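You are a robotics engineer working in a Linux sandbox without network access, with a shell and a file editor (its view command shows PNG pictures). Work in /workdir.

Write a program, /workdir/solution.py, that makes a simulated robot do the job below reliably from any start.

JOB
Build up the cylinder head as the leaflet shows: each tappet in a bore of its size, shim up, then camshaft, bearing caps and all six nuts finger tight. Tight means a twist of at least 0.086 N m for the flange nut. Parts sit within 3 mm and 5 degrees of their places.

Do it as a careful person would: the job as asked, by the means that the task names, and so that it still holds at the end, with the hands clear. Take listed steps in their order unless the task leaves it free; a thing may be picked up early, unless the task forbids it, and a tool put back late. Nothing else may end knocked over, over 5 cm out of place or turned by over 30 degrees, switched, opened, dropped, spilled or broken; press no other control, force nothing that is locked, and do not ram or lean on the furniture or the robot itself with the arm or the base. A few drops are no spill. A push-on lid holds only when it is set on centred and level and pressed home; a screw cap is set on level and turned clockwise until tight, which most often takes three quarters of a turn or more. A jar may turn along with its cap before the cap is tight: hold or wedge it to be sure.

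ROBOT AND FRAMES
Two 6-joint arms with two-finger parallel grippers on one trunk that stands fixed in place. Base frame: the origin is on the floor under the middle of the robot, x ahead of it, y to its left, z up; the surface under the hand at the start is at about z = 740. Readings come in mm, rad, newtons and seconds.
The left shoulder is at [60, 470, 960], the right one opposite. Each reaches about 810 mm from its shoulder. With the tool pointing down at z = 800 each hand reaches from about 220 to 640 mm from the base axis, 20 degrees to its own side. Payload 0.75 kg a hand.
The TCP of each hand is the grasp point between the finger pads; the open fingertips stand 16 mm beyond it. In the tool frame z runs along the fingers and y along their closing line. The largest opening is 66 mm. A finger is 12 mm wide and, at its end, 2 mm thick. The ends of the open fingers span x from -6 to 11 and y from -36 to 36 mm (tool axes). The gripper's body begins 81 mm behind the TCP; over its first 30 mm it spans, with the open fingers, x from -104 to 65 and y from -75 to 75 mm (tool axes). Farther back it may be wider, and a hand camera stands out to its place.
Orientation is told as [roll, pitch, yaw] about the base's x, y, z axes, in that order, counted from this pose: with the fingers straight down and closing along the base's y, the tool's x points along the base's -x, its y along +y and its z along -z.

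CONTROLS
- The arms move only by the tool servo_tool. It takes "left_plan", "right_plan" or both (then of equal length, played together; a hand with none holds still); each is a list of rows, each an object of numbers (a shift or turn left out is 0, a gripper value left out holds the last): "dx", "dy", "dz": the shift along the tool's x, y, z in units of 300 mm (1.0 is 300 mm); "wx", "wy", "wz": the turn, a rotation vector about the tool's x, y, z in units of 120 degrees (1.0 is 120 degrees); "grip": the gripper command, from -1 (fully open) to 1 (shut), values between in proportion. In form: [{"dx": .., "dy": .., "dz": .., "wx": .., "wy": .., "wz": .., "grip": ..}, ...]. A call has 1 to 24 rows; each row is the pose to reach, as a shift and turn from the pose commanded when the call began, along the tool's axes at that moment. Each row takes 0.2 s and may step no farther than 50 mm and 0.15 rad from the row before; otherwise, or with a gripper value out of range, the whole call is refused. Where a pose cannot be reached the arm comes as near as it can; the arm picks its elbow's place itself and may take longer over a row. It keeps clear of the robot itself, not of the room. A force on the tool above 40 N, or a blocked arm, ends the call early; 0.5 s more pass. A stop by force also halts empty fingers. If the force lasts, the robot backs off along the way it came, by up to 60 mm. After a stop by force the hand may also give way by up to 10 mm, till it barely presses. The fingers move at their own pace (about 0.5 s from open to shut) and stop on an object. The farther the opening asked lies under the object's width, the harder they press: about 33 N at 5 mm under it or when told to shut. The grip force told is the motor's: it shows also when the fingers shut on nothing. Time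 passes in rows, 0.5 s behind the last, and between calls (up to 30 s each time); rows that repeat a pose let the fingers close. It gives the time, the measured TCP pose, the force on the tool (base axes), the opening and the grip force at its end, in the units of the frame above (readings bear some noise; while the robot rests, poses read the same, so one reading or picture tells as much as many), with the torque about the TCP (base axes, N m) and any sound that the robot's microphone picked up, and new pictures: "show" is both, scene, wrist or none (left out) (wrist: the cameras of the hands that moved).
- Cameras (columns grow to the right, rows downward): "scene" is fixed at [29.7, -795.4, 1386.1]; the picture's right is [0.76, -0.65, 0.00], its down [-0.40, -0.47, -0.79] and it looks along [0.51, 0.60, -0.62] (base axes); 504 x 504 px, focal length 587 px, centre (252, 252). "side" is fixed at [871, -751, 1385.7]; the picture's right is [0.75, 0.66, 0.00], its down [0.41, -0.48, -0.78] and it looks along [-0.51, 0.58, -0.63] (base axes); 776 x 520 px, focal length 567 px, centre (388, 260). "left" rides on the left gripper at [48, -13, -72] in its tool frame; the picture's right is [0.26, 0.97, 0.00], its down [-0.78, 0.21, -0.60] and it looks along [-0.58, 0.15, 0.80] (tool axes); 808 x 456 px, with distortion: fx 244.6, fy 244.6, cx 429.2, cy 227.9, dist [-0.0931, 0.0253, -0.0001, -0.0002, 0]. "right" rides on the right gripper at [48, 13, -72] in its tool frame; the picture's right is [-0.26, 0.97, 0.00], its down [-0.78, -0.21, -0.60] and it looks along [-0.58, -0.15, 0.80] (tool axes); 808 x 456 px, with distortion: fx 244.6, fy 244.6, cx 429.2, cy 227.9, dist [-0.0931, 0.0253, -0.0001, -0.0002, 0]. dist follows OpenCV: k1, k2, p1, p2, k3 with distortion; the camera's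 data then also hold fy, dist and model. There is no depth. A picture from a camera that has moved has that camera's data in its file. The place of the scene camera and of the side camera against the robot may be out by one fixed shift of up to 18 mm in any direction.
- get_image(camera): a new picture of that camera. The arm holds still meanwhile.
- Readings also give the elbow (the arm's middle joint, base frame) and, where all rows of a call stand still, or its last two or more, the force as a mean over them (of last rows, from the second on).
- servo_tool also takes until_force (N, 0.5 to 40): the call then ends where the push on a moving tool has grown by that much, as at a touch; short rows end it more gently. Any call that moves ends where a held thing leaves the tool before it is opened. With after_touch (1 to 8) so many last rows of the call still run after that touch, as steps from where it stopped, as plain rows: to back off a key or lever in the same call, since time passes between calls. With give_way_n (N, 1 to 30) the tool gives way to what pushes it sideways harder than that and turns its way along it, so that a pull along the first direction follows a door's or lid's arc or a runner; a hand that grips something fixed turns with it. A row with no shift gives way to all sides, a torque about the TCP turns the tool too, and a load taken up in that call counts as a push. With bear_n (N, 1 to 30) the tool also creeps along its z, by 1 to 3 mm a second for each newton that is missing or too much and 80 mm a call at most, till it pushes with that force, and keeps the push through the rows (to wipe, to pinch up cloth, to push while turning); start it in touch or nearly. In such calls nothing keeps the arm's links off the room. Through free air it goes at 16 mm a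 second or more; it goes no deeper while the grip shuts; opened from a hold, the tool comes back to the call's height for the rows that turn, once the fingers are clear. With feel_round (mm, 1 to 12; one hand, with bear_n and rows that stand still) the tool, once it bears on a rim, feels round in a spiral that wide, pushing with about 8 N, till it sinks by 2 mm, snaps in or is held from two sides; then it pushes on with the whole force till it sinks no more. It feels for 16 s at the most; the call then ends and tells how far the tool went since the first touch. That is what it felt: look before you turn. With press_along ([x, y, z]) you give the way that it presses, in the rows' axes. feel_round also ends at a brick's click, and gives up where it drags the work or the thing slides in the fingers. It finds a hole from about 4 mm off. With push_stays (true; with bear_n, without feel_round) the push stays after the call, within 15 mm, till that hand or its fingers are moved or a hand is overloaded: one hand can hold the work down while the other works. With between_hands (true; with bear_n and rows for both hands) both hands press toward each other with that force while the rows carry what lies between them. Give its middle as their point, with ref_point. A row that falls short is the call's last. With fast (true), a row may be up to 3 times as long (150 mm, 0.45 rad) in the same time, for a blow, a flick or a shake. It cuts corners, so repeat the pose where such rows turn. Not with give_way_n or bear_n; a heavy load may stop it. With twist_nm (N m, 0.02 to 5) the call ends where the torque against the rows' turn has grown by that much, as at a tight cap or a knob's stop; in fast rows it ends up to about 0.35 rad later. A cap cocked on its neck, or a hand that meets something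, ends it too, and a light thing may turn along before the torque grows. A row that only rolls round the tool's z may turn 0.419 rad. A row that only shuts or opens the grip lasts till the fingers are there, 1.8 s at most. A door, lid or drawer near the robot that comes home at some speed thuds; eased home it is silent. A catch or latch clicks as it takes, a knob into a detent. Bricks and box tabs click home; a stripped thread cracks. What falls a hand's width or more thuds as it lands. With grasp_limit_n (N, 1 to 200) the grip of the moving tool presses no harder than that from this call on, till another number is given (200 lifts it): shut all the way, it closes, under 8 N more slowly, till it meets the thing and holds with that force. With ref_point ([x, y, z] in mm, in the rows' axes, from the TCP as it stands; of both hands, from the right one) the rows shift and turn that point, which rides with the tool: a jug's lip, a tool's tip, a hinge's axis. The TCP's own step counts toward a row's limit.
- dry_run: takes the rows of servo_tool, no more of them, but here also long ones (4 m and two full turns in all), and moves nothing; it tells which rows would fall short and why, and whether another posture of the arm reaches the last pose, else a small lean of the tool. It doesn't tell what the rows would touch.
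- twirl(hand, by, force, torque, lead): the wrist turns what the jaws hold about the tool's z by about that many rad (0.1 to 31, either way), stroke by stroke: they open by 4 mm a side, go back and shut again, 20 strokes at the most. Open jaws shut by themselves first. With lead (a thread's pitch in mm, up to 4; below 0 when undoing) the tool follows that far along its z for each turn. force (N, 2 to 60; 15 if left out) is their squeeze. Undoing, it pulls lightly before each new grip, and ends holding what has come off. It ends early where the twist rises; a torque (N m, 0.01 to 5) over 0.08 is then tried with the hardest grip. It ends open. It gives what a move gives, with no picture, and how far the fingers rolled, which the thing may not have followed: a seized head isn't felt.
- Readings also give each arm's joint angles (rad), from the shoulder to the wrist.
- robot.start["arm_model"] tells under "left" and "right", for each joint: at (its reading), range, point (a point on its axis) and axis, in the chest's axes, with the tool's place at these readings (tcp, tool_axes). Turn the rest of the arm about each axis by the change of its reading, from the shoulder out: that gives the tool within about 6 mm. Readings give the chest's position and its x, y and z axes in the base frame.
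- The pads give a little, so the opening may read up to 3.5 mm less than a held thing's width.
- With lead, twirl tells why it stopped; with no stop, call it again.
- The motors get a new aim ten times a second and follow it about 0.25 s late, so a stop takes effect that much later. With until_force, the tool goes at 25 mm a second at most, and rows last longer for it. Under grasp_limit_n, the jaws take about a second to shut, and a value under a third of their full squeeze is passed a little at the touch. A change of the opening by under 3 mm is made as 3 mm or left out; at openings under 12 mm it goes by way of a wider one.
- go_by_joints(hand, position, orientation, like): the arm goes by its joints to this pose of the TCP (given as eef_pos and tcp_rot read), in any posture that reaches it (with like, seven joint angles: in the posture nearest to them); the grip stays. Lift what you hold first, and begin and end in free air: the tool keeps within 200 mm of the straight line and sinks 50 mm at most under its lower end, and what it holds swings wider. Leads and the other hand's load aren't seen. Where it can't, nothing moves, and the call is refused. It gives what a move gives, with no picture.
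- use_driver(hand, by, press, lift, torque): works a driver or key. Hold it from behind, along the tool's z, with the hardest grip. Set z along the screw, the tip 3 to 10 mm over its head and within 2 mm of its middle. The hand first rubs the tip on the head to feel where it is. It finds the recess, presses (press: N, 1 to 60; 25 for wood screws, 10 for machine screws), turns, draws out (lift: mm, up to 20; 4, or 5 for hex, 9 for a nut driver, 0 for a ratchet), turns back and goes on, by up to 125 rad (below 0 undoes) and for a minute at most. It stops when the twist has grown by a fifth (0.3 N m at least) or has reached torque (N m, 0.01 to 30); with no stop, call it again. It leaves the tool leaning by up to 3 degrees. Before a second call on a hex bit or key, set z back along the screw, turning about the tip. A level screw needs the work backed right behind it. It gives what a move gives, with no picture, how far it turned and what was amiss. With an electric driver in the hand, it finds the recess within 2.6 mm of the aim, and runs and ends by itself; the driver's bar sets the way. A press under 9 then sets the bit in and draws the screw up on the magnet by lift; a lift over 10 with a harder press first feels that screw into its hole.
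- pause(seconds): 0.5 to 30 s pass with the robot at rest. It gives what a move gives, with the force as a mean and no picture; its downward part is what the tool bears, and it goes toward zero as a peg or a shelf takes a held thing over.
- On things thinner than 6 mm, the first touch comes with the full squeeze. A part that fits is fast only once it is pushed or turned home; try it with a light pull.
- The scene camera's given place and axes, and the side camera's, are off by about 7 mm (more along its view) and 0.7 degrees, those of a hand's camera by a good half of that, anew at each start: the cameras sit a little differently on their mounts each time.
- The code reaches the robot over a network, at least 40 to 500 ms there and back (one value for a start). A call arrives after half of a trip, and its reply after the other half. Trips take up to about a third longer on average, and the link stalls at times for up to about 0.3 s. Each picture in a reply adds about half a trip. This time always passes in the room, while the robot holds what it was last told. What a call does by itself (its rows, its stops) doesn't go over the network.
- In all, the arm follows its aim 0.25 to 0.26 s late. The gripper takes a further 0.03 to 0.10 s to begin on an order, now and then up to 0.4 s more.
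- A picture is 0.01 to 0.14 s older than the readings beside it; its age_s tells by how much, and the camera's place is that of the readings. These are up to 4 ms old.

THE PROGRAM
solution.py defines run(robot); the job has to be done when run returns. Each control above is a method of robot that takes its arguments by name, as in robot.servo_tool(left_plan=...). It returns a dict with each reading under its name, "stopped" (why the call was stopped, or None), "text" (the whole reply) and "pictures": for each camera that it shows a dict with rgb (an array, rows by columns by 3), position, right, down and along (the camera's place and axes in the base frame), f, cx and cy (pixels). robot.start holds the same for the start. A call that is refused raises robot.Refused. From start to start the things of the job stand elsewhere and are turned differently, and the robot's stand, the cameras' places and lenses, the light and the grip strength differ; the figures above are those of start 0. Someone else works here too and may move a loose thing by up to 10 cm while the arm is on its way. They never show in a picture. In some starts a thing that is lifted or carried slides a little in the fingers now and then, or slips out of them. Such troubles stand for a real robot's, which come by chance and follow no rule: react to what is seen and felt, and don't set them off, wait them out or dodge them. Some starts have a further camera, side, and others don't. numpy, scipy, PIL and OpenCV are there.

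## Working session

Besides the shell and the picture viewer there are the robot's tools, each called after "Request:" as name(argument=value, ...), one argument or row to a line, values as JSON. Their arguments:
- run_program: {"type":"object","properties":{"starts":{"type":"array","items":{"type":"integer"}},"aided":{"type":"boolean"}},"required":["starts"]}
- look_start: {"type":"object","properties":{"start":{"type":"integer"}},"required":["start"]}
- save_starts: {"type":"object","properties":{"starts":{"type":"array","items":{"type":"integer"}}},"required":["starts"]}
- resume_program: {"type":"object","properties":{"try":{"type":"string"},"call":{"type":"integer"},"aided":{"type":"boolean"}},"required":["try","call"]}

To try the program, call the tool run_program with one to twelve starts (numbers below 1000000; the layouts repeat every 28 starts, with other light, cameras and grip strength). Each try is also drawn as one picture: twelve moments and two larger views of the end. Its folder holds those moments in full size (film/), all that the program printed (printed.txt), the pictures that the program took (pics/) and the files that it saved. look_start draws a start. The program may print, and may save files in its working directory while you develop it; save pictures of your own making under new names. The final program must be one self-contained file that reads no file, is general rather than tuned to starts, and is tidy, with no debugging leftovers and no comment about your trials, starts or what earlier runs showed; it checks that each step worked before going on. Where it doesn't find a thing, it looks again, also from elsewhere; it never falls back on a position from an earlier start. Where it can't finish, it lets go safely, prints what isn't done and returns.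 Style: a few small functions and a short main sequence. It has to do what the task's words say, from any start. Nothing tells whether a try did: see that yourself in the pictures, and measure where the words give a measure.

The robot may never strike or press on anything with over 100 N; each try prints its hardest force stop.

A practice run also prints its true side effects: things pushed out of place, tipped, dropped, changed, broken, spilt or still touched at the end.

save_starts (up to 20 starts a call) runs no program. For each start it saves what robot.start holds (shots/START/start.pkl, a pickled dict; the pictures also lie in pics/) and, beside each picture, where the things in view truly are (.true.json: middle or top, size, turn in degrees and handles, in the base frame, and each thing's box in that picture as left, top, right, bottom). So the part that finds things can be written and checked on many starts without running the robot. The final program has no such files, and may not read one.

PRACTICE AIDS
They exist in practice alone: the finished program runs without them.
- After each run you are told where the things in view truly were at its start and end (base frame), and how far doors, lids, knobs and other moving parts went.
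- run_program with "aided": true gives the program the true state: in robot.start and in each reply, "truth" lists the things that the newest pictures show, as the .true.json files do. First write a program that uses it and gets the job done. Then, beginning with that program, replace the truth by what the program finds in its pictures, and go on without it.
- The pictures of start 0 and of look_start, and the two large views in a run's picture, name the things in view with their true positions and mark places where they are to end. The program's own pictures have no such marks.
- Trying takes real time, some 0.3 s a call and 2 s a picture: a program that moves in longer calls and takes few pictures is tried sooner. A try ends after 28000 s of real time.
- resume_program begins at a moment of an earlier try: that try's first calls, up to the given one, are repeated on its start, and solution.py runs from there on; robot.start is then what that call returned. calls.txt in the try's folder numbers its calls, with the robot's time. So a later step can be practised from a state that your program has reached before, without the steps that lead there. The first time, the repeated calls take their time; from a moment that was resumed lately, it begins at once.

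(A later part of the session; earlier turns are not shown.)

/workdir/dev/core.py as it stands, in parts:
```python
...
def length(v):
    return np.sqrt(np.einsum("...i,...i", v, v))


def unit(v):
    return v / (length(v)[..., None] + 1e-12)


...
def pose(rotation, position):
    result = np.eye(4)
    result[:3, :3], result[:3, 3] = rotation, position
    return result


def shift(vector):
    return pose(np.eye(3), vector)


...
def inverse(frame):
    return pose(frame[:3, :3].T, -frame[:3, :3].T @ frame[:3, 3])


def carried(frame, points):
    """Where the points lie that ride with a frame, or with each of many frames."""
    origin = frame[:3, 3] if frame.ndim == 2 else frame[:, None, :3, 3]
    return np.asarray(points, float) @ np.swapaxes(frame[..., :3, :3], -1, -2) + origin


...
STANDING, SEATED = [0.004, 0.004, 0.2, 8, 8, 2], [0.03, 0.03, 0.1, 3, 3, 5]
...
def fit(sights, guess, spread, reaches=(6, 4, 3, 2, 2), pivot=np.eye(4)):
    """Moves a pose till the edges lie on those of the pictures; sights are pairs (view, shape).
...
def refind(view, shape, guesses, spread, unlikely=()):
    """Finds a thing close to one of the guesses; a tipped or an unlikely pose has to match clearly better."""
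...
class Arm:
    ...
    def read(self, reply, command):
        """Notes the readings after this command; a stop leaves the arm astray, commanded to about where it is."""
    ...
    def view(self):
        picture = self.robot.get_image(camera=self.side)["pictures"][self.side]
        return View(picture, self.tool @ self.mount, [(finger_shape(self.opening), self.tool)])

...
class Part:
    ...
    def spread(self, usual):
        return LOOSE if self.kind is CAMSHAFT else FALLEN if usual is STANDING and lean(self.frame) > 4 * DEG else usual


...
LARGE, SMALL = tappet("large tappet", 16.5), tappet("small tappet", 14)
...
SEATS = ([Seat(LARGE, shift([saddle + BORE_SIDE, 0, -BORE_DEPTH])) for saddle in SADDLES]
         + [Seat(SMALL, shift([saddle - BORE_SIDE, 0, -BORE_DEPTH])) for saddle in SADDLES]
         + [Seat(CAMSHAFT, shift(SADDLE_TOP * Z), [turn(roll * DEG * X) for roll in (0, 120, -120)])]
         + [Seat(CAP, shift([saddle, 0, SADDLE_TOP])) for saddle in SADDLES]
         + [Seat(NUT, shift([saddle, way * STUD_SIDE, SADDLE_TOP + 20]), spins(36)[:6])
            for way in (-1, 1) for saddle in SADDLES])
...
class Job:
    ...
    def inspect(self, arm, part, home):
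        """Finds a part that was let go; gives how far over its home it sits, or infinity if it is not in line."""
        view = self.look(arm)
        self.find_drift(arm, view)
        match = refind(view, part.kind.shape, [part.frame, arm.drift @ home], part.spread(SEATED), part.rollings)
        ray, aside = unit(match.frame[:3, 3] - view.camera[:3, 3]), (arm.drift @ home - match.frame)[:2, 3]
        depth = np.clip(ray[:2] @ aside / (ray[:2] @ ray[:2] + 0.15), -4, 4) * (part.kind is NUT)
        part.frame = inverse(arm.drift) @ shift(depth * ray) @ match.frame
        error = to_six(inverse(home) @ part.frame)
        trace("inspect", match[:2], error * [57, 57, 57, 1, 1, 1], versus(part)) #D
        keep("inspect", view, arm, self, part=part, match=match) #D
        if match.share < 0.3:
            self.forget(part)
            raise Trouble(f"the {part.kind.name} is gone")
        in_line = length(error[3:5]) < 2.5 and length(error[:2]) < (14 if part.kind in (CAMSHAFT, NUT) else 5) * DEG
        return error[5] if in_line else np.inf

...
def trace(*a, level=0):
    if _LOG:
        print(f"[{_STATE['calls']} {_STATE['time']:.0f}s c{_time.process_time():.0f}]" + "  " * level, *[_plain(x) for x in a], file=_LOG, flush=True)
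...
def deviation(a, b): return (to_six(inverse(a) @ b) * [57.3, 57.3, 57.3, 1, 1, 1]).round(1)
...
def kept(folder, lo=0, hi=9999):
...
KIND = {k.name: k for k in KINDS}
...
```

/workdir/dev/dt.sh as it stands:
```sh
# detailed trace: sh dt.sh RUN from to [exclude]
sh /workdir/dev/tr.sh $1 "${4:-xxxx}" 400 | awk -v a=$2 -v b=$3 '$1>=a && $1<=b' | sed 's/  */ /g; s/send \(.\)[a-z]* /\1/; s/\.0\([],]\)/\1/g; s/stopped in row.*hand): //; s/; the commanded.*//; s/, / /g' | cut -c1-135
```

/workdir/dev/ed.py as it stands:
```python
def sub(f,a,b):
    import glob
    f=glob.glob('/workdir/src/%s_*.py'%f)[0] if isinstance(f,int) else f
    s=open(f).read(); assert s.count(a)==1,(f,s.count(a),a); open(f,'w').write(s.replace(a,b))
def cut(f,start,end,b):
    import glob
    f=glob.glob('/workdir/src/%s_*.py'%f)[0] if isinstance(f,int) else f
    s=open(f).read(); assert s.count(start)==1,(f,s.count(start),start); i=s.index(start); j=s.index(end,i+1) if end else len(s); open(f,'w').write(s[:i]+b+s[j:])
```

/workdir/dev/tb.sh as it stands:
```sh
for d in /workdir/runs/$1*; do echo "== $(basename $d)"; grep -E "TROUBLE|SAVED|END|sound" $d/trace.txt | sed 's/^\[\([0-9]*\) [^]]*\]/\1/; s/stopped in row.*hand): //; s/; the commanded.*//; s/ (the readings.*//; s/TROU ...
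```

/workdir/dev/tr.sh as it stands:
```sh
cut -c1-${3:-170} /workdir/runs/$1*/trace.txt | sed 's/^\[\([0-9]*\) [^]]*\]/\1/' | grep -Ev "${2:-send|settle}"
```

```bash
cd /workdir && cat src/3_vision.py
```

```text
# ---------------------------------------------------------------- vision

STANDING, SEATED = [0.004, 0.004, 0.2, 8, 8, 2], [0.03, 0.03, 0.1, 3, 3, 5]
LOOSE, FALLEN, IN_HAND = [0.1, 0.1, 0.1, 6, 6, 6], [0.1, 0.1, 0.2, 8, 8, 3], [0.02, 0.04, 0.02, 2, 0.7, 2]


def sampled(image, pixels):
    return cv2.remap(image, pixels.astype(np.float32), None, cv2.INTER_LINEAR, borderMode=cv2.BORDER_REPLICATE)


class View:
    """A picture with its camera's pose and the things (shape, pose) that may block its sight."""

    def __init__(self, picture, camera, blinds=()):
        self.rgb, self.camera, self.blinds = picture["rgb"], camera, list(blinds)
        self.focal = np.array([picture["f"], picture.get("fy", picture["f"])])
        self.centre = np.array([picture["cx"], picture["cy"]]) - 0.5
        self.lens = picture.get("dist", np.zeros(5))
        self.size = np.array(self.rgb.shape[1::-1])
        self.cache, self.at_hand = {}, False

    def pixels(self, points):
        """Where points of the base frame appear; far outside if they are out of sight."""
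        local = carried(inverse(self.camera), points)
        flat = local[..., :2] / np.maximum(local[..., 2:], 1)
        square = (flat ** 2).sum(-1, keepdims=True)
        flat = flat * (1 + square * (self.lens[0] + square * self.lens[1]))
        return np.where((local[..., 2:] > 15) & (square < 4.4), flat * self.focal + self.centre, -99)

    def grey(self, colour):
        if colour not in self.cache:
            self.cache[colour] = cv2.GaussianBlur(colour(self.rgb.astype(np.float32)), (0, 0), 0.6)
        return self.cache[colour]

    def slopes(self, colour, blur):
        """The way in which the picture gets brighter, with strong edges all counted alike."""
        if (colour, blur) not in self.cache:
            grey = cv2.GaussianBlur(self.grey(colour), (0, 0), blur)
            slopes = np.dstack([cv2.Sobel(grey, -1, 1, 0), cv2.Sobel(grey, -1, 0, 1)]) * (blur / 3.2)
            slopes /= length(slopes)[..., None] + 25
            self.cache[colour, blur] = np.pad(slopes[1:-1, 1:-1], ((1, 1), (1, 1), (0, 0)))
        return self.cache[colour, blur]

    def shows(self, points, own=None):
        """Which points are in the picture and not behind anything but their own shape."""
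        pixels = self.pixels(points)
        seen = ((pixels > 3) & (pixels < self.size - 4)).all(1)
        for shape, frame in self.blinds:
            local = carried(inverse(frame), np.r_[points[seen], self.camera[None, :3, 3]])
            if shape is not own and np.all((local.max(0) > shape.low) & (local.min(0) < shape.high)):
                seen[seen] = ~shape.hides(local[:-1], local[-1], 0.5)
        return seen

    def is_bare(self, spot):
        """Whether the top round this point is in sight and shows no edge."""
        patch = spot + np.mgrid[-45:46:2, -45:46:2, :1].reshape(3, -1).T
        if not self.shows(patch[::9]).all():
            return False
        return length(sampled(self.slopes(brightness, 1.5), self.pixels(patch)[None])).max() < 0.3

    def is_warm(self, shape, frame):
        """Whether the picture is redder than blue where this thing would be."""
        pixels = self.pixels(carried(frame, (shape.skin + shape.middle) / 2))
        red, _, blue = sampled(self.rgb, pixels[None])[0].sum(0)
        return red > 1.1 * blue

    def edges(self, shape, frame, blind=True):
        """The visible samples: points, pixels, the way to the brighter side, and whether that is known."""
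        eye = carried(inverse(frame), self.camera[:3, 3])
        rows = shape.samples(eye)
        rays = unit(eye - rows[:, :3])
        facing = (rays * rows[:, 9:12]).sum(1)
        mirrored = (2 * facing[:, None] * rows[:, 9:12] - rays) @ frame[2, :3]
        dull = (np.abs(rows[:, 12]) == SHINY) & (mirrored < 0.08)
        rows[dull, 12] = 0
        keen = shape.dull and (self.at_hand or shape.dull is not shape.colour and abs(frame[2, 2]) < 0.5)
        rows = rows[(facing > 0.08) & (~dull | bool(keen))]
        if shape.colour is not not_black:
            rows = rows[~shape.hides(rows[:, :3], eye)]
        if blind:
            rows = rows[self.shows(carried(frame, rows[:, :3]), shape)]
        pixels, along, inward = (self.pixels(carried(frame, rows[:, :3] + 0.1 * step))
                                 for step in (0, rows[:, 3:6], rows[:, 6:9]))
        normals = unit((along - pixels)[:, ::-1] * [-1, 1])
        flipped = ((inward - pixels) * normals).sum(1) * np.where(rows[:, 12] < 0, -1, 1) < 0
        return rows[:, :3], pixels, np.where(flipped[:, None], -normals, normals), rows[:, 12] != 0


def seek(grey, pixels, normals, signed, reach):
    """How far along its normal each sample's edge lies in the picture, and how strong it is."""
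    steps = np.arange(-reach - 1, reach + 1.01, 0.5)
    profile = 0
    for aside in (-1, 0, 1):
        spots = (pixels + aside * normals[:, ::-1] * [-1, 1])[:, None] + steps[:, None] * normals[:, None]
        profile += sampled(grey, spots) / 3
    rise = profile[:, 2:] - profile[:, :-2]
    rise = np.where(signed[:, None], rise, np.abs(rise))
    before, middle, after, steps = rise[:, :-2], rise[:, 1:-1], rise[:, 2:], steps[2:-2]
    peaks = (middle >= after) & (middle > before) & (middle > 4)
    merit = peaks * np.sqrt(np.abs(middle)) * np.exp(-0.7 * (steps / reach) ** 2)
    top = np.arange(len(pixels)), merit.argmax(1)
    bend = np.minimum(before[top] - 2 * middle[top] + after[top], -1e-6)
    return steps[top[1]] + np.clip((before[top] - after[top]) / bend, -1, 1) / 4, middle[top] * peaks[top]


class Match(namedtuple("Match", "count share frame grade")):
    """How many of a shape's visible samples, and what share of them, lie on edges in this pose.

    The grade also weighs how strong these edges are and how exactly they are met.
    """

    @property
    def score(self):
        return self.count * self.share

    @property
    def evidence(self):
        """By how many the count exceeds what chance would give."""
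        return self.count * (1 - 0.35 / max(self.share, 0.01))


def best(matches):
    return max(matches, key=lambda match: match.score)


def fit(sights, guess, spread, reaches=(6, 4, 3, 2, 2), pivot=np.eye(4)):
    """Moves a pose till the edges lie on those of the pictures; sights are pairs (view, shape).

    spread tells how far it may turn about and shift along the pivot's axes, which ride with the shape.
    A seventh unknown takes up how far blur lets all bright faces bleed into the dark.
    """
    start, drift, stiffness = guess @ pivot, np.zeros(7), np.diag(0.5 / np.square([*spread, 0.15]))
    for reach in reaches:
        frames = start @ [from_six(drift[:6] + way) for way in np.eye(7, 6, -1) * 1e-4] @ inverse(pivot)
        rows = []
        for view, shape in sights:
            points, pixels, normals, signed = view.edges(shape, frames[0])
            if len(points) < 8:
                return Match(0, 0.0, guess, -np.inf)
            found = seek(view.grey(shape.colour), pixels, normals, signed, reach)
            if shape.dull:
                found = np.where(signed, found, seek(view.grey(shape.dull), pixels, normals, signed, reach))
            rates = ((view.pixels(carried(frames[1:], points)) - pixels) * normals).sum(2) * 1e4
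            rows.append(np.r_[found, rates, [signed]])
        (gaps, strength), rates = np.split(np.hstack(rows), [2])
        step = np.zeros(7)
        for _ in range(6):
            trusted = rates * np.minimum(strength / 20, 1) / (1 + ((gaps - step @ rates) * 4 / reach) ** 2)
            step = np.linalg.solve(trusted @ rates.T + stiffness, trusted @ gaps - stiffness @ drift)
        drift[:6] += step[:6]
    gaps = gaps - step @ rates
    found, grades = (strength > 6) & (np.abs(gaps) < 1), strength / (strength + 25) * np.exp(-2 * gaps ** 2)
    frame = from_six(to_six(start @ from_six(drift[:6]) @ inverse(pivot)))
    return Match(found.sum(), found.mean(), frame, (grades - 0.2).sum())


def sweep(view, shape, frames, span, step, spread, tries):
    """Shifts these poses over a level grid and fits the shape where it matches best; the best comes first."""
    ticks = np.arange(-span, span + 0.1, step)
    grid = np.stack(np.meshgrid(ticks, ticks, [0]), -1)[:, :, 0]
    pitch = step * view.focal[0] / length(frames[0][:3, 3] - view.camera[:3, 3])
    slopes, merits = view.slopes(shape.colour, round(np.clip(0.6 * pitch, 1, 3), 1)), []
    for frame in frames:
        points, _, normals, signed = view.edges(shape, frame, blind=False)
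        chosen = np.flatnonzero(signed)[::1 + signed.sum() // 64]
        merit = np.zeros(grid.shape[:2])
        for point, normal in zip(carried(frame, points[chosen]), normals[chosen]):
            rise = sampled(slopes, view.pixels(point + grid)) @ normal
            merit += rise * np.abs(rise) / len(chosen)
        merits.append(merit)
    merit, which = np.max(merits, axis=0), np.argmax(merits, axis=0)
    peaks = np.argwhere((merit >= cv2.dilate(merit, np.ones((5, 5)))) & (merit > 0))
    peaks = sorted(map(tuple, peaks), key=lambda peak: -merit[peak])[:tries]
    reaches = (int(1.5 * pitch) + 3, 4, 3, 2, 2)
    guesses = [shift(grid[peak]) @ frames[which[peak]] for peak in peaks] or frames[:1]
    matches = [fit([(view, shape)], guess, spread, reaches, pose(guess[:3, :3].T, shape.middle)) for guess in guesses]
    return sorted(matches, key=lambda match: -match.score)


def refind(view, shape, guesses, spread, unlikely=()):
    """Finds a thing close to one of the guesses; a tipped or an unlikely pose has to match clearly better."""
    pivot = pose(guesses[0][:3, :3].T, shape.middle)
    plain = best([fit([(view, shape)], guess, spread, pivot=pivot) for guess in guesses]
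                 + sweep(view, shape, guesses, 9, 1.5, spread, 2))
    if plain.share > 0.85:
        return plain
    tips = [turn(tilt * DEG * turn(way * DEG * Z)[:3, 0]) for tilt in (0, 10, 20, 30) for way in range(0, 360, 30)]
    other = best([fit([(view, shape)], guess, spread, pivot=pivot) for guess in unlikely]
                 + sweep(view, shape, guesses[0] @ pivot @ tips[11:] @ inverse(pivot), 12, 1.5, LOOSE, 4))
    return other if other.score > 1.25 * plain.score else plain


def find_in_hand(view, shape, guess, spread, pivot):
    """Finds a part that may have slid between the pads, or turned about their closing line (the pivot's y)."""
    plain = best(fit([(view, shape)], guess, spread, reaches, pivot)
                 for reaches in ((2, 2, 2), (4, 3, 2, 2), (8, 5, 3, 2)))
    turns = [turn(angle * DEG * Y) for angle in range(-48, 49, 4)]
    rough = sweep(view, shape, guess @ pivot @ turns @ inverse(pivot), 10.5, 1.5, LOOSE, 4)[0]
    slip = from_six(to_six(inverse(guess @ pivot) @ rough.frame @ pivot) * [0, 1, 0, 1, 0, 1])
    slid = fit([(view, shape)], guess @ pivot @ slip @ inverse(pivot), spread, pivot=pivot)
    return slid if slid.score > 1.15 * plain.score else plain
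```

```bash
cd /workdir && cat dev/dbg.py dev/lab.py | cut -c1-260; cat dev/sheet.py; ls dev
```

```text
import pickle as _pickle, time as _time, os as _os
np.set_printoptions(precision=2, suppress=True, linewidth=250)
_LOG = open("trace.txt", "w") if _os.path.exists("solution.py") and "runs" in _os.getcwd() else None
_STATE = dict(calls=0, t0=_time.time(), time=0, pics=0)
def _plain(x):
    if isinstance(x, (float, np.floating)): return round(float(x), 2)
    if isinstance(x, np.integer): return int(x)
    if isinstance(x, np.ndarray): return "[" + " ".join("%g" % round(float(v), 1) for v in x.ravel()) + "]"
    if isinstance(x, (tuple, list)): return type(x)(_plain(v) for v in x) if type(x) in (tuple, list) else x
    return x
def trace(*a, level=0):
    if _LOG:
        print(f"[{_STATE['calls']} {_STATE['time']:.0f}s c{_time.process_time():.0f}]" + "  " * level, *[_plain(x) for x in a], file=_LOG, flush=True)
class Spy:
    def __init__(s, robot): s.robot, s.start, s.Refused, s.truth = robot, robot.start, robot.Refused, robot.start.get("truth")
    def __getattr__(s, name):
        if _STATE["calls"] > _STATE.get("last", 1e9) + 100: raise SystemExit("too many calls")
        def call(**kw):
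            r = getattr(s.robot, name)(**kw); _STATE["calls"] += 1; _STATE["time"] = r.get("time", _STATE["time"])
            if r.get("truth"): s.truth = _STATE["truth"] = r["truth"]
            if r.get("pictures"): _STATE["pics"] = _STATE["calls"]
            if any("reach" in k for k in r): trace("!! reach", [k for k in r if "reach" in k])
            if r.get("stopped"): trace("!! stopped", r["stopped"])
            if "sound" in r.get("text", "") or "heard" in r.get("text", ""): trace("!! sound", [l for l in r["text"].split("\n") if "sound" in l or "heard" in l])
            return r
        return call
def deviation(a, b): return (to_six(inverse(a) @ b) * [57.3, 57.3, 57.3, 1, 1, 1]).round(1)
def tilt_of(h): return round(np.degrees(np.arctan2(-h.tool[2,0],-h.tool[2,2])))
def versus(part):
    c = carried(part.frame, (part.kind.shape.low + part.kind.shape.high) / 2)
    t = [t for t in _STATE.get("truth") or [] if t["name"] == part.kind.name]
    if not t: return ""
    t = min(t, key=lambda t: length(t["centre"] - c))
    return "TRUE %s yaw %s tilt %s off %s" % (t["centre"], t["yaw"], t["tilt"], (c - t["centre"]).round(1))
def keep(tag, view, arm, job, part=None, match=None, **more):
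    d = dict(tag=tag, call=_STATE["calls"], jpg=cv2.imencode(".png", view.rgb)[1], camera=view.camera, focal=view.focal, centre=view.centre, lens=view.lens,
             tool=arm.tool, opening=arm.opening, side=arm.side, head=job.scene.head, cradle=job.scene.cradle, parts=[(KINDS.index(p.kind) if 0 else p.kind.name, p.frame) for p in job.scene.parts],
             kind=part and part.kind.name, guess=part and part.frame, frame=match and match.frame, truth=_STATE.get("truth"), more=more)
    with open("views%02d.pkl" % (_STATE["calls"] // 150), "ab") as f: _pickle.dump(d, f)
def kept(folder, lo=0, hi=9999):
    import glob
    out = []
    for name in sorted(glob.glob(folder + "/views*.pkl")):
      with open(name, "rb") as f:
        while True:
            try: d = _pickle.load(f)
            except EOFError: break
            if not lo <= d.get("call", 0) <= hi: continue
            v = View(dict(rgb=cv2.imdecode(d["jpg"], 1), f=d["focal"][0], fy=d["focal"][1], cx=d["centre"][0] + .5, cy=d["centre"][1] + .5, dist=d["lens"]), d["camera"])
            if "tool" in d: v.blinds = [(finger_shape(d["opening"]), d["tool"])]
            if "parts" in d: v.blinds += [(HEAD, d["head"])] + [(KIND[n].shape, F) for n, F in d["parts"]]
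            v.info = d; out.append(v)
    return out
def drawn(view, items, k=1, box=None):
    im = cv2.resize(view.rgb[..., ::-1], None, fx=k, fy=k, interpolation=cv2.INTER_CUBIC)
    for shape, frame in items:
        for p in view.edges(shape, frame)[1]:
            cv2.circle(im, tuple((((p + .5) * k - .5) * 16).round().astype(int).tolist()), 12 if k < 2 else 20, (255, 0, 255), -1, cv2.LINE_AA, 4)
    if box is not None:
        c = np.clip(view.pixels(np.array(box[0], float)), box[1], view.size - box[1]); x0, y0 = ((c - box[1]) * k).astype(int); n = int(2 * box[1] * k)
        im = im[y0:y0 + n, x0:x0 + n].copy()
    return im
KIND = {k.name: k for k in KINDS}
def save(job, name):
    d = dict(arms=[{k: getattr(a, k) for k in ("offsets", "command", "mount", "astray")} for a in job.arms], head=job.scene.head, cradle=job.scene.cradle, job={k: getattr(job, k) for k in ("last_seen", "lost")}, bare=job.scene.bare_spots, firsts=[(k.name, f) f
             parts=[{**vars(p), "kind": p.kind.name, "seat": next((i for i, s in enumerate(SEATS) if s is p.seat), None)} for p in job.scene.parts], calls=_STATE["calls"])
    _pickle.dump(d, open("%s.pkl" % name, "wb")); trace("SAVED", name, _STATE["calls"])
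def load(robot, path):
    d = _pickle.load(open(path, "rb"))
    robot.start.setdefault("pictures", {})
    for s in ("left", "right"): robot.start["pictures"].setdefault(s, dict(right=X, down=Y, along=Z, position=Z))
    job = Job(robot); arms = job.arms; _STATE["calls"] = d["calls"]
    for a, v in zip(arms, d["arms"]): vars(a).update(v)
    job.scene.head = d["head"]; job.scene.cradle = job.scene.cradle_home = d["cradle"]; job.scene.bare_spots.update(d["bare"] if type(d.get("bare")) is dict else {}); vars(job).update(d["job"]); job.scene.first_places = [(KIND[k], f) for k, f in d["firsts"]]
    for v in d["parts"]:
        p = Part(KIND[v["kind"]], v["frame"]); vars(p).update({**v, "kind": p.kind, "seat": None if v["seat"] is None else SEATS[v["seat"]]}); job.scene.parts.append(p)
    return job
def _troubled(job, trouble):
    _STATE["troubles"] = _STATE.get("troubles", 0) + 1
    r = job.arms[0].robot.get_image(camera="scene")
    if _STATE["troubles"] > _STATE.get("most", 12) or _STATE["calls"] > _STATE.get("last", 2000): raise SystemExit("too many troubles")
Job.troubled = _troubled
def things(truth, name):
    return sorted({tuple(t["centre"]): t for t in truth if name in t["name"]}.values(), key=lambda t: t["centre"])
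import sys,glob; sys.path.insert(0,'/workdir/dev')
from core import *
def sheet(run,calls,out,k=3,half=70,draw=True):
    ims=[]
    for v in kept('/tmp/store/'+run,min(calls),max(calls)):
        d=v.info
        if d['call'] in calls and d['kind']:
            K=KIND[d['kind']];F=d['frame']
            im=drawn(v,[(K.shape,F)] if draw else [],k,(carried(F,(K.shape.low+K.shape.high)/2),half));cv2.putText(im,'%s %d'%(d['tag'],d['call']),(5,15),0,.5,(0,255,255));ims.append(im)
    while len(ims)%3: ims.append(ims[0]*0)
    cv2.imwrite(out,np.vstack([np.hstack(ims[i:i+3]) for i in range(0,len(ims),3)]))
if __name__=='__main__': sheet(sys.argv[1],eval(sys.argv[2]),'/workdir/tmp/z.png',*map(eval,sys.argv[3:]))
__pycache__
base.py
br.sh
build.py
bundle.py
c9.py
cal1.py
cal2.py
cm.sh
core.py
dbg.py
dr.py
dt.sh
ed.py
f1.py
f2.py
f3.py
f4.py
f5.py
f6.py
fall.py
feas.py
fingerfit.py
fl.sh
g1.py
geo.py
go.sh
h1.py
h2.py
headfit.py
hook2.py
idv.py
ins.py
j1.py
j2.py
k1.py
kin.py
lab.py
layouts.py
m1.py
m10.py
m2.py
m3.py
m4.py
m5.py
m6.py
m7.py
m8.py
m9.py
mosaic.py
n1.py
n2.py
n3.py
np.py
off.py
p1.py
p10.py
p11.py
p2.py
p3.py
p4.py
p5.py
p6.py
p7.py
p8.py
p9.py
py
q1.py
q2.py
qs.py
rc.sh
res.sh
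sheet.py
st.sh
tb.sh
tr.sh
vis.py
vw.py
w1.py
w2.py
w3.py
w4.py
w5.py
x1.py
x2.py
x20.py
x3.py
x4.py
x5.py
x6.py
x7.py
x8.py
x9.py
xarm.py
y1.py
y10.py
y11.py
y12.py
y13.py
y14.py
y15.py
y2.py
y3.py
y4.py
y5.py
y6.py
y7.py
y8.py
y9.py
zoom.py
```

```bash
cd /workdir && cat dev/st.sh; ls /tmp/store | tail -3; dev/py sheet.py 053_start23 "(132,144,160,169,178,187)" 3 70
```

```text
cd /workdir/runs; for d in $1*; do ls $d/views*.pkl >/dev/null 2>&1 && mkdir -p /tmp/store/$d && cp -u $d/*.pkl $d/trace.txt /tmp/store/$d/; done; du -sh /tmp/store
log031.pkl
lyingL.pkl
lyingL0.pkl
```

View /workdir/tmp/z.png

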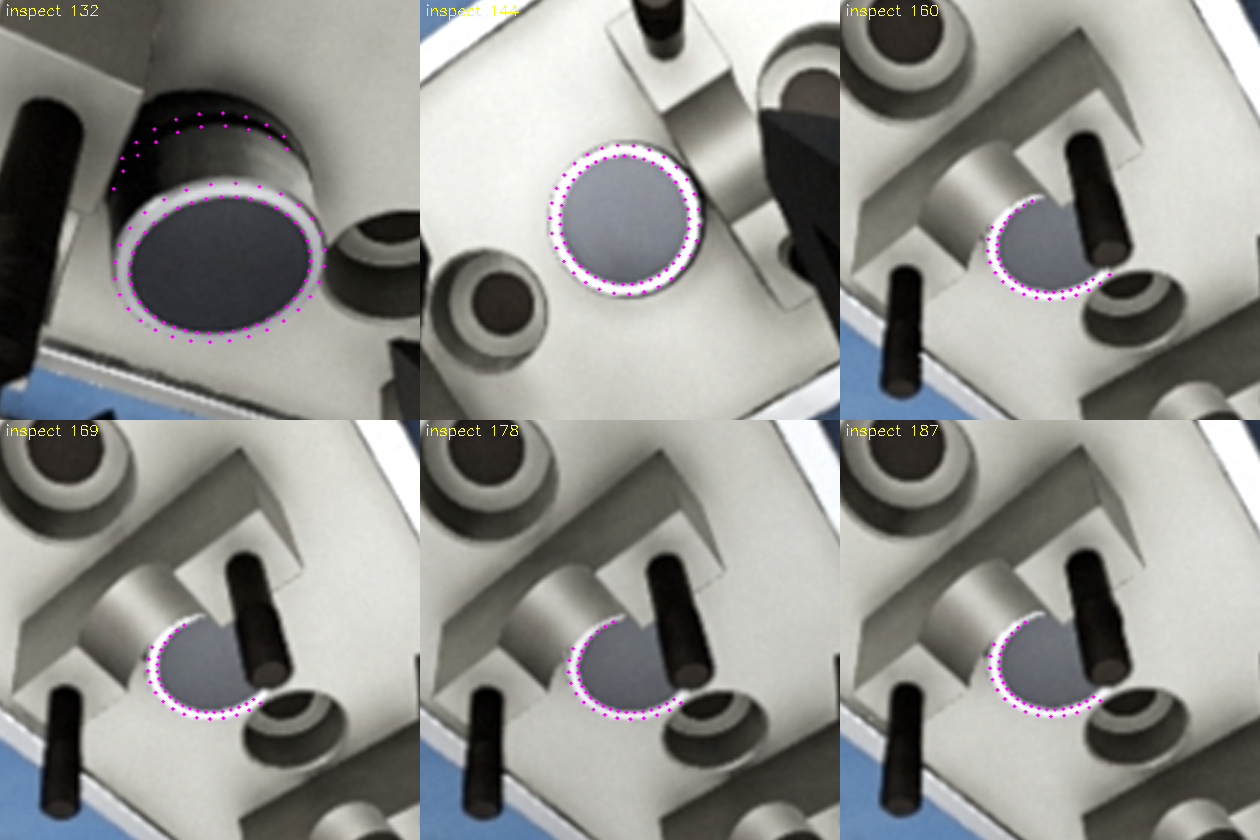

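```bash
cd /workdir && ls /tmp/store | grep start | cut -c1-3 | uniq -c | tr '\n' ' '; cat > tmp/a.py <<'EOF'
from core import *
import glob,re,sys
rows=[]
for f in sorted(glob.glob('/tmp/store/0[345]*_start*')):
    try: T=open(f+'/trace.txt').read()
    except: continue
    for m in re.finditer(r'\[(\d+) [^\]]*\] inspect \((\d+), ([\d.]+)\) \[([^\]]*)\] TRUE \[([^\]]*)\] yaw \S+ tilt (\d+)',T):
        z=float(m[5].split(',')[2]);e=np.array(m[4].split(),float)
        if z<835: rows.append((f,int(m[1]),e,z,int(m[6]),float(m[3])))
ok=lambda e: length(e[3:5])<2.5 and length(e[:2])<5 and e[5]<2.5
print(len(rows),'seated',sum(r[3]<=812 for r in rows),'false fail',sum(r[3]<=812 and not ok(r[2]) for r in rows),'false pass',sum(r[3]>813 and ok(r[2]) for r in rows))
for f,c,e,z,t,s in rows:
    if z>812 or not ok(e):
        try: v=[v for v in kept(f,c,c) if v.info['tag']=='inspect'][0]
        except Exception as x: continue
        d=v.info;K=KIND[d['kind']]
        if K not in (LARGE,SMALL): continue
        head=d['head'];pivot=shift(carried(inverse(head), v.camera[:3, 3] + 100 * v.camera[:3, 2]))
        drift=d['frame']@inverse(d['guess'])
        home=min((head@s.frame for s in SEATS if s.kind is K),key=lambda h:length((h-d['guess'])[:3,3]))
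        m=fit([(v,K.shape)],drift@home,SEATED,pivot=pose(home[:3,:3].T,K.shape.middle))
        e2=deviation(drift@home,m.frame)
        print(f[11:],c,'z',z,'tilt',t,'old',s,e,ok(e),'| home',m.count,round(m.share,2),e2,ok(e2) and m.share>.9,flush=True)
EOF
timeout 550 dev/py ../tmp/a.py
```

```text
      3 009       3 012       1 013       1 015       1 016       1 021       1 024       1 025       6 026       1 027       6 028       3 032       3 033       6 034       8 035      12 036      12 039      12 040      12 044      12 045       2 048      12 049       8 050      12 051      12 052      12 053 427 seated 407 false fail 8 false pass 0
035_start67 195 z 821.0 tilt 12 old 0.76 [ -6.4   9.9 -39.3  -1.1  -0.4   9.9] False | home 10 0.18 [-0.3  0.6 -0.   2.3  1.1 -2. ] False
035_start67 219 z 821.0 tilt 12 old 0.77 [-10.    6.5 -87.8  -0.6  -0.5   9.4] False | home 14 0.26 [-0.3  0.2  0.   2.3  1.9 -0.2] False
035_start67 254 z 820.0 tilt 10 old 0.84 [ -9.    5.4 -34.2  -1.1  -0.6   8.9] False | home 36 0.69 [-2.4  2.7 -0.2  4.  -0.8  3.8] False
036_start67 113 z 821.0 tilt 17 old 0.74 [-8.8  3.6 28.   2.9  0.2  6.7] False | home 41 0.63 [-0.4  0.4  0.   1.7  4.7 12. ] False
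036_start67 125 z 821.0 tilt 17 old 0.97 [-10.1   6.   25.5   1.5  -0.5   8.3] False | home 66 0.92 [-4.7  1.1  0.   2.4  2.8  8.9] False
036_start68 77 z 820.0 tilt 10 old 0.97 [-6.   7.3 -0.  -0.5 -0.5  8.7] False | home 19 0.21 [-0.2 -0.5  0.   0.5  0.2  3.2] False
036_start68 369 z 821.0 tilt 16 old 0.88 [  7.8  13.  -23.8  -2.1   2.7  11.3] False | home 16 0.22 [-0.1  0.1  0.  -0.3  1.6 -1. ] False
036_start70 232 z 819.0 tilt 9 old 0.74 [ -5.9   6.5 -52.4  -0.8  -0.3   8.1] False | home 22 0.24 [ 1.  -0.4  0.  -0.6  3.   6.9] False
040_start126 166 z 820.0 tilt 9 old 0.98 [-8.7 -0.3  0.7  0.2 -1.1  7.6] False | home 60 0.98 [-4.3 -0.9 -0.   0.6  0.7  7.3] False
045_start179 135 z 811.0 tilt 0 old 1.0 [-6.4  4.  -0.3 -2.2 -3.2 -1.1] False | home 72 1.0 [ 0.1  0.2  0.  -0.3 -0.3 -0.3] True
045_start179 182 z 811.0 tilt 0 old 0.93 [-1.6  1.6  0.7 -1.7 -2.1  1.8] False | home 42 0.95 [ 0.3 -0.   0.   0.1  0.2 -0.7] True
045_start180 81 z 821.0 tilt 16 old 0.96 [  9.  -12.4 -10.2   0.6   0.3  10.3] False | home 28 0.3 [-2.   1.2 -0.1  4.7  5.   7.5] False
045_start180 95 z 821.0 tilt 16 old 0.86 [  9.7 -11.6  -0.4   1.    1.1   7.5] False | home 62 0.86 [-1.  -0.   0.   3.3  3.5  4.4] False
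045_start180 128 z 819.0 tilt 9 old 0.78 [-8.6  2.4 -1.4 -0.3 -0.9  8.1] False | home 8 0.12 [-0.6 -0.3  0.  -1.1  0.1 -0.4] False
053_start11 118 z 820.0 tilt 10 old 1.0 [-8.1  4.2  0.5 -1.7 -0.2  7.7] False | home 72 1.0 [-2.2 -1.   0.  -1.2  2.2  8.1] False
053_start11 198 z 821.0 tilt 17 old 0.8 [-14.3   2.4   0.2   0.2  -0.9   9.7] False | home 10 0.14 [ 0.  -0.2  0.  -0.6  0.2 -0.7] False
053_start11 211 z 821.0 tilt 17 old 0.88 [-16.    2.9   0.1  -0.1  -1.3   8.8] False | home 22 0.31 [ 0.1 -0.   0.  -0.2 -0.1 -3. ] False
053_start11 252 z 820.0 tilt 10 old 0.97 [-6.6 -3.7  0.   0.3 -0.1  7.9] False | home 85 0.97 [-7.   2.8  0.   0.1 -0.1  8. ] False
053_start11 265 z 811.0 tilt 0 old 1.0 [-5.9 -3.6  0.3  1.4 -3.  -1. ] False | home 72 1.0 [ 0.  -0.   0.  -0.4 -0.1 -1.6] True
053_start14 163 z 820.0 tilt 8 old 1.0 [-8.9 -0.6  0.9  0.5 -1.3  7.1] False | home 56 0.92 [-3.4 -1.   0.   0.9  0.9  6.4] False
053_start14 243 z 820.0 tilt 9 old 0.79 [-8.3  1.8 -0.6 -0.4 -0.7  8.4] False | home 77 0.84 [-3.2  4.4 -0.1  0.7 -0.3  7.6] False
053_start23 132 z 820.0 tilt 11 old 0.75 [-10.8   0.9   1.6  -0.2  -0.8   8.9] False | home 36 0.41 [-1.6  1.8 -0.  -1.6  7.7 14.4] False
053_start23 144 z 811.0 tilt 0 old 1.0 [-9.3  0.1  2.8 -0.3 -4.4  0.1] False | home 72 1.0 [-0.  -0.1  0.  -0.2 -0.  -1.9] True
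053_start23 160 z 811.0 tilt 0 old 0.97 [-1.2  1.4  0.1 -1.9 -2.5  2.9] False | home 37 0.97 [ 0.1 -0.1 -0.  -0.1 -0.  -0.2] True
053_start23 169 z 811.0 tilt 0 old 1.0 [-1.   1.4  0.2 -2.  -2.5  2.9] False | home 37 0.97 [-0.1 -0.1 -0.  -0.1 -0.  -0.3] True
053_start23 178 z 811.0 tilt 0 old 1.0 [-1.9  1.1  0.2 -1.9 -3.2  3.3] False | home 37 0.97 [ 0.1  0.  -0.  -0.1 -0.1 -0.4] True
```

```bash
cd /workdir && cat > tmp/e.py <<'EOF'
from ed import *
sub(7,'''        match = refind(view, part.kind.shape, [part.frame, arm.drift @ home], part.spread(SEATED), part.rollings)
        ray, aside = unit(match.frame[:3, 3] - view.camera[:3, 3]), (arm.drift @ home - match.frame)[:2, 3]
''','''        match = fit([(view, part.kind.shape)], arm.drift @ home, STANDING, (2, 2, 2))
        if match.share < 0.9 or part.kind not in (LARGE, SMALL):
            match = refind(view, part.kind.shape, [part.frame, arm.drift @ home], part.spread(SEATED), part.rollings)
        ray, aside = unit(match.frame[:3, 3] - view.camera[:3, 3]), (arm.drift @ home - match.frame)[:2, 3]
''')
EOF
dev/py ../tmp/e.py; sed -i 's/m=fit(\[(v,K.shape)\],drift@home,SEATED,pivot=pose(home\[:3,:3\].T,K.shape.middle))/m=fit([(v,K.shape)],drift@home,STANDING,(2,2,2))/' tmp/a.py; timeout 550 dev/py ../tmp/a.py | sed 's/old.*|/|/'; sh dev/dt.sh 053_start21 700 724 "head\|cross"; echo; sh dev/dt.sh 053_start3 806 824 "head\|cross"
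```

```text
427 seated 407 false fail 8 false pass 0
035_start67 195 z 821.0 tilt 12 | home 2 0.04 [-0.   0.   0.   0.3  0.7 -0.1] False
035_start67 219 z 821.0 tilt 12 | home 8 0.16 [-0.   0.  -0.  -0.1  0.   0.4] False
035_start67 254 z 820.0 tilt 10 | home 31 0.62 [-0.   0.   0.   8.6 -2.1 -1.1] False
036_start67 113 z 821.0 tilt 17 | home 10 0.14 [-0.  -0.  -0.  -0.4 -1.   0.4] False
036_start67 125 z 821.0 tilt 17 | home 10 0.14 [-0.  -0.  -0.  -0.5 -0.6  0.3] False
036_start68 77 z 820.0 tilt 10 | home 4 0.06 [ 0.   0.  -0.   0.4  0.4  0.5] False
036_start68 369 z 821.0 tilt 16 | home 9 0.11 [ 0.  -0.   0.   2.8 -1.4 -0.3] False
036_start70 232 z 819.0 tilt 9 | home 17 0.19 [ 0.   0.  -0.   0.3  0.3  1.6] False
040_start126 166 z 820.0 tilt 9 | home 4 0.07 [-0.  -0.  -0.   0.1 -0.   0.1] False
045_start179 135 z 811.0 tilt 0 | home 72 1.0 [ 0.   0.   0.  -0.2 -0.3 -0.3] True
045_start179 182 z 811.0 tilt 0 | home 42 0.95 [ 0.   0.   0.  -0.1  0.2 -0.4] True
045_start180 81 z 821.0 tilt 16 | home 19 0.23 [-0.  -0.  -0.  -0.4  1.7  2.6] False
045_start180 95 z 821.0 tilt 16 | home 61 0.85 [-0.  -0.  -0.   3.4  3.9  3.5] False
045_start180 128 z 819.0 tilt 9 | home 5 0.07 [ 0.  -0.   0.  -1.   1.1 -0.4] False
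053_start11 118 z 820.0 tilt 10 | home 72 1.0 [-0.1 -0.  -0.  -1.7  3.1  8.1] False
053_start11 198 z 821.0 tilt 17 | home 10 0.14 [ 0.  -0.   0.  -0.7  0.3 -0.4] False
053_start11 211 z 821.0 tilt 17 | home 22 0.31 [ 0.  -0.   0.  -0.2 -0.1 -0.5] False
053_start11 252 z 820.0 tilt 10 | home 42 0.5 [-0.   0.   0.   2.7  0.8  2.1] False
053_start11 265 z 811.0 tilt 0 | home 72 1.0 [ 0.   0.   0.  -0.4 -0.1 -1.4] True
053_start14 163 z 820.0 tilt 8 | home 8 0.14 [ 0.  -0.   0.   1.1 -0.6  0.1] False
053_start14 243 z 820.0 tilt 9 | home 8 0.11 [ 0.  -0.  -0.  -0.8  0.4 -0.1] False
053_start23 132 z 820.0 tilt 11 | home 9 0.12 [-0.   0.  -0.  -0.2  0.5  1.9] False
053_start23 144 z 811.0 tilt 0 | home 72 1.0 [ 0.   0.   0.  -0.3  0.  -1.8] True
053_start23 160 z 811.0 tilt 0 | home 37 0.97 [ 0.  -0.  -0.  -0.3  0.  -0. ] True
053_start23 169 z 811.0 tilt 0 | home 37 0.97 [-0.  -0.   0.  -0.3  0.1 -0.1] True
053_start23 178 z 811.0 tilt 0 | home 37 0.97 [ 0.   0.   0.  -0.2 -0.  -0.2] True
700 r4 at [624 38.5 895.3] e [-3 -54 -12 -1 -1 -1] q [751 1204 353 -98 698 111] w 18.2 F [9.2 9.5 -2.2] 
701 r6 at [618.3 33 936] e [-1 -53 -5 4 1 -7] q [751 1077 475 -100 694 114] w 18.2 F [11.4 11.7 -0.6] 
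702 head (34 0.71) [-0.4 -0 0 1.2 -0.7 -1]
702 inspect (82 0.98) [0.3 -0.8 -0.2 0.4 0.8 7.8] TRUE [623 40 876] yaw -51.0 tilt 0 off [ 4.5 3.7 -1.2]
702 strokes cost 0.88
703 l1 at [329.5 431.7 1029.7] e [-8 -18 -2 5 -2 -13] q [-191 -507 2188 65 1127 -254] w 24.0 F [5.6 0 4] 
703 cross right 780 [330 -430 1030]
704 r23 at [330.2 -429.4 1033.2] e [-2 -22 13 -5 -9 5] q [201 -503 2180 -97 1149 226] w 18.2 F [4.4 1.1 1] 
704 cross left 780 [621.8 47.8 918.4]
705 l20 at [621.5 47.3 919.2] e [-2 -11 -10 -0 -15 1] q [-659 860 875 48 636 -123] w 24.0 F [-9.9 8.4 -0.5] 
706 head (69 0.83) [-0.1 -0.1 -0.1 0.9 -0.7 0.8]
706 inspect (80 0.95) [-0.5 -0.5 0.7 0.3 -0.4 7.9] TRUE [623 40 876] yaw -51.0 tilt 0 off [ 4.6 2.6 -1.2]
706 TIGHTEN left 45 325.0 14.28 8.0
707 l14 at [621 45.9 892.9] e [-2 -8 -13 10 -4 -12] q [-728 930 831 434 694 -678] w 24.0 F [-9.1 9.5 -0.2] 
708 l1 at [621.6 45.7 893.6] e [-2 -8 -14 1 1 -1] q [-729 930 832 442 690 -689] w 12.2 F [-8.2 7.8 0.3] 
709 l6 at [624.7 48.8 893.3] e [5 -8 -16 -10 5 4] q [-532 1007 681 -571 859 808] w 12.2 F [-11 5.3 -0.3] 
710 l20 at [624.6 49.5 892.4] e [5 -7 -17 -14 4 6] q [-532 1007 682 -567 860 805] w 12.2 F [-15.6 8.6 0.8] 
711 l20 at [624.6 49.5 892.2] e [5 -7 -17 -15 4 8] q [-532 1007 683 -567 859 804] w 12.2 F [-15.7 8.9 0.5] 
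712 l20 at [624.3 49.8 891.4] e [4 -3 -26 -8 9 -3] q [-531 1004 693 -575 853 816] w 12.2 F [-14.6 8.1 0.4] 
713 l20 at [624.2 49.9 891.1] e [4 -2 -29 -7 10 1] q [-531 1003 696 -576 851 813] w 12.2 F [-13.7 6.7 0.9] 
714 l20 at [624.5 49.6 891.6] e [4 -7 -15 -11 -0 2] q [-531 1008 683 -572 861 812] w 12.2 F [-13.2 7.6 1] 
715 l20 at [624.2 48.9 889.9] e [7 -2 -31 -9 17 -1] q [-533 1003 700 -575 842 817] w 12.2 F [-10.3 4.2 1.3] 
716 l20 at [624.4 49.4 890.5] e [6 -2 -26 -16 11 7] q [-533 1004 695 -568 848 809] w 12.2 F [-13 7.6 -0.5] 
717 l20 at [624.5 48.7 889.7] e [6 -6 -21 -12 10 8] q [-533 1008 691 -572 848 808] w 12.2 F [-11.2 4 -0.7] 
718 !! stopped the force on the tool passed its limit at 49 N (the readings are from after the stop)
718 l20 at [625.5 51.7 888.1] e [0 0 0 0 0 0] q [-538 982 748 -552 795 746] w 24.2 F [-11.2 6.9 -1.1] the force on the tool passed its 
718 TROUBLE the force on the tool passed its limit at 49 N (the readings are from after the stop)
720 l7 at [627.8 50.3 942.2] e [-2 -51 7 6 -5 -12] q [-536 947 645 -508 895 681] w 24.2 F [-1.5 0.4 -4.4] 
722 strokes cost 1.66
723 l1 at [622.7 52.5 930.3] e [-0 -51 -8 4 1 -8] q [-536 926 720 -531 860 713] w 24.2 F [15 -7.8 -0.1] 
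723 cross left 780 [621.9 46.6 918.4]
724 l7 at [621.7 47 920.1] e [-4 -52 -1 10 -8 -11] q [-659 858 877 43 632 -120] w 24.2 F [11.7 -8.4 -0.7] 

806 r20 at [517.8 -19.3 887.8] e [4 -5 -22 -5 7 2] q [825 983 583 -159 1250 625] w 12.0 F [-11.3 -12.8 0.1] 
807 r20 at [517.9 -19.3 887.4] e [3 -13 -8 -3 -3 2] q [826 991 569 -161 1260 625] w 12.0 F [-10.1 -13 -0.1] 
808 r20 at [517.4 -19.7 888.7] e [4 -3 -21 -6 4 6] q [825 982 582 -157 1254 621] w 12.0 F [-13.3 -14 -0.3] 
809 r20 at [517.7 -19.7 888.2] e [3 6 -41 -3 21 5] q [825 972 604 -161 1235 622] w 12.0 F [-9.7 -12.2 -0.1] 
810 r20 at [518.6 -19.1 887.5] e [4 -4 -23 -4 12 6] q [824 982 587 -159 1242 621] w 12.0 F [-8.1 -10.8 0] 
811 r20 at [518.4 -19 888.1] e [2 -9 -11 1 1 0] q [826 987 576 -165 1253 627] w 12.0 F [1 2.5 1.2] 
812 r20 at [518.5 -19.2 886.8] e [4 -7 -16 -4 6 6] q [824 985 583 -160 1247 622] w 12.0 F [-5.6 -6.5 0.2] 
813 r20 at [517.4 -19.7 887.2] e [4 -5 -18 -7 1 7] q [824 983 585 -157 1251 621] w 12.0 F [-13 -14.5 -0.5] 
814 r20 at [518.1 -19.5 886.2] e [5 -3 -24 -8 10 9] q [823 981 592 -156 1241 619] w 12.0 F [-11.5 -14.1 0.4] 
815 r20 at [518 -19.6 886.3] e [4 -4 -22 -6 7 8] q [824 982 590 -158 1244 620] w 12.0 F [-11.1 -12.5 0] 
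816 r20 at [518 -19.4 887.1] e [4 0 -28 -5 12 6] q [824 978 596 -159 1238 622] w 12.0 F [-4.1 -5.1 -0.8] 
817 r20 at [518 -19.5 886.1] e [3 1 -32 -1 15 1] q [825 977 602 -163 1234 627] w 12.0 F [-9.1 -10.5 0.5] 
818 !! stopped the force on the tool passed its limit at 40 N (the readings are from after the stop)
818 r20 at [516.2 -18.2 881.6] e [0 0 0 0 0 0] q [819 967 635 -133 1205 524] w 24.1 F [1.6 2.8 1.8] the force on the tool passed its li
818 TROUBLE the force on the tool passed its limit at 40 N (the readings are from after the stop)
820 r7 at [517.8 -17.4 935.5] e [-1 8 -9 7 3 -4] q [820 963 468 -131 1348 498] w 24.1 F [-10.9 -10.8 -2.7] 
822 strokes cost 0.49
823 l1 at [328 431 1029.4] e [-2 -2 -12 0 -5 2] q [-173 -513 2194 23 1114 -247] w 23.7 F [-5 0.5 -3.7] 
823 cross right 780 [330 -430 1030]
824 r20 at [331.6 -430 1029.8] e [-1 -26 3 1 -0 3] q [183 -503 2184 -37 1086 230] w 24.1 F [5.6 2.8 2] 
824 cross left 780 [516.6 -16.9 918.9]
```

```bash
cd /workdir && for f in runs/0[345]*/trace.txt; do grep -B3 "send .* the force on the tool passed" $f | grep "send" | sed "s|^|$(basename $(dirname $f)) |" | sed 's/ the force on the tool passed its limit//; s/(the readings.*//; s/  */ /g; s/ c[0-9]*\]/]/; s/q \[[^]]*\]//' ; done | grep -v "^05[012]\|^04[1236]" | cut -c1-150 | tail -60
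```

```text
035_start57 [377 753s] send right 9 at [556.6 -126.2 929.8] e [-0 -45 -17 7 1 2]  w 33.6 F [-5.4, -3.3, -10.0] 
035_start57 [378 762s] send right 24 at [511.6 -419.4 818.1] e [0 -78 26 -4 5 -2]  w 33.6 F [11.6, 0.5, -12.2] 
035_start57 [379 765s] send right 24 at [403.9 -444.9 809.2] e [-0 -470 328 -2 15 3]  w 33.6 F [-8.2, -0.8, -6.5] stopped in row 15 (right hand): at 4
035_start57 [383 788s] send right 9 at [457 -439.8 843.9] e [-0 -47 -17 -1 19 -2]  w 33.6 F [-5.5, -1.0, -9.9] 
035_start57 [384 797s] send right 24 at [353.9 -705.6 821.3] e [0 -51 -3 -2 13 3]  w 33.6 F [7.7, -5.2, -12.3] 
035_start57 [385 801s] send right 24 at [320.9 -680.2 816.1] e [-0 -438 270 1 17 5]  w 33.6 F [-4.2, 3.4, -6.9] stopped in row 16 (right hand): at 40 
035_start57 [397 844s] send right 2 at [435 2.4 874.5] e [18 -56 9 13 61 15]  w 33.6 F [6.3, 3.5, -4.8] stopped in row 2 (right hand): at 50 N 
035_start67 [490 1412s] send right 1 at [556.2 4.2 885.5] e [-1 -10 -11 10 -9 -6]  w 58.2 F [-5.8, -3.1, 11.8] 
035_start67 [492 1414s] send right 1 at [557.9 -3.9 886.3] e [6 -4 -15 16 -34 -20]  w 40.0 F [-0.1, 1.0, 0.5] stopped in row 1 (right hand): at 50 N 
035_start77 [799 1492s] send left 20 at [623.5 49.5 886.2] e [4 -1 -33 -13 9 -1]  w 12.2 F [-14.3, 8.1, 0.8] 
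035_start77 [800 1496s] send left 20 at [623.6 49 885.7] e [4 -0 -37 -7 15 -2]  w 13.9 F [-12.9, 6.6, -0.2] 
035_start77 [801 1498s] send left 20 at [623.9 50.5 882.7] e [8 10 -66 -23 43 44]  w 23.8 F [-10.6, 4.9, -0.4] stopped in row 4 (left hand): at 40 N 
036_start57 [1337 2976s] send right 20 at [372.9 -19.8 882.8] e [2 -41 -13 -5 14 9]  w 14.7 F [10.2, 15.3, 0.2] 
036_start57 [1338 2981s] send right 20 at [373 -19.8 883.4] e [3 -43 -8 -5 8 14]  w 12.2 F [4.7, 7.4, -3.9] 
036_start57 [1339 2984s] send right 20 at [375.1 -18.1 883.4] e [3 -56 19 -3 -7 1059]  w 12.2 F [-0.6, 0.6, 2.8] stopped in row 12 (right hand): at 40
045_start193 [421 625s] send left 2 at [598 16.1 851] e [0 -3 -20 4 -25 -5]  w 40.2 F [-15.8, 12.4, 7.2] 
045_start193 [422 626s] send left 2 at [597.9 16.3 851] e [0 2 -24 4 -23 -2]  w 40.2 F [0.8, -1.5, 7.2] stopped in row 2 (left hand): at 40 N 
045_start193 [444 659s] send left 2 at [598 15.2 855] e [0 -13 -21 4 -26 -4]  w 40.2 F [-25.0, 21.7, 4.3] 
045_start193 [445 660s] send left 2 at [597.7 15.2 851.1] e [2 -13 -17 0 -30 -5]  w 40.2 F [4.7, -4.1, 0.2] stopped in row 2 (left hand): at 40 N 
045_start193 [946 1661s] send right 3 at [590.3 -327.1 765.1] e [2 -5 -10 -7 -6 5]  w 12.4 F [-2.6, -0.5, -0.4] stopped in row 1 (right hand): at 40 N
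053_start21 [716 1271s] send left 20 at [624.4 49.4 890.5] e [6 -2 -26 -16 11 7]  w 12.2 F [-13.0, 7.6, -0.5] 
053_start21 [717 1276s] send left 20 at [624.5 48.7 889.7] e [6 -6 -21 -12 10 8]  w 12.2 F [-11.2, 4.0, -0.7] 
053_start21 [718 1278s] send left 20 at [625.5 51.7 888.1] e [0 0 0 0 0 0]  w 24.2 F [-11.2, 6.9, -1.1] stopped in row 5 (left hand): at 49 N 
053_start3 [816 1420s] send right 20 at [518 -19.4 887.1] e [4 0 -28 -5 12 6]  w 12.0 F [-4.1, -5.1, -0.8] 
053_start3 [817 1425s] send right 20 at [518 -19.5 886.1] e [3 1 -32 -1 15 1]  w 12.0 F [-9.1, -10.5, 0.5] 
053_start3 [818 1427s] send right 20 at [516.2 -18.2 881.6] e [0 0 0 0 0 0]  w 24.1 F [1.6, 2.8, 1.8] stopped in row 5 (right hand): at 40 N 
```

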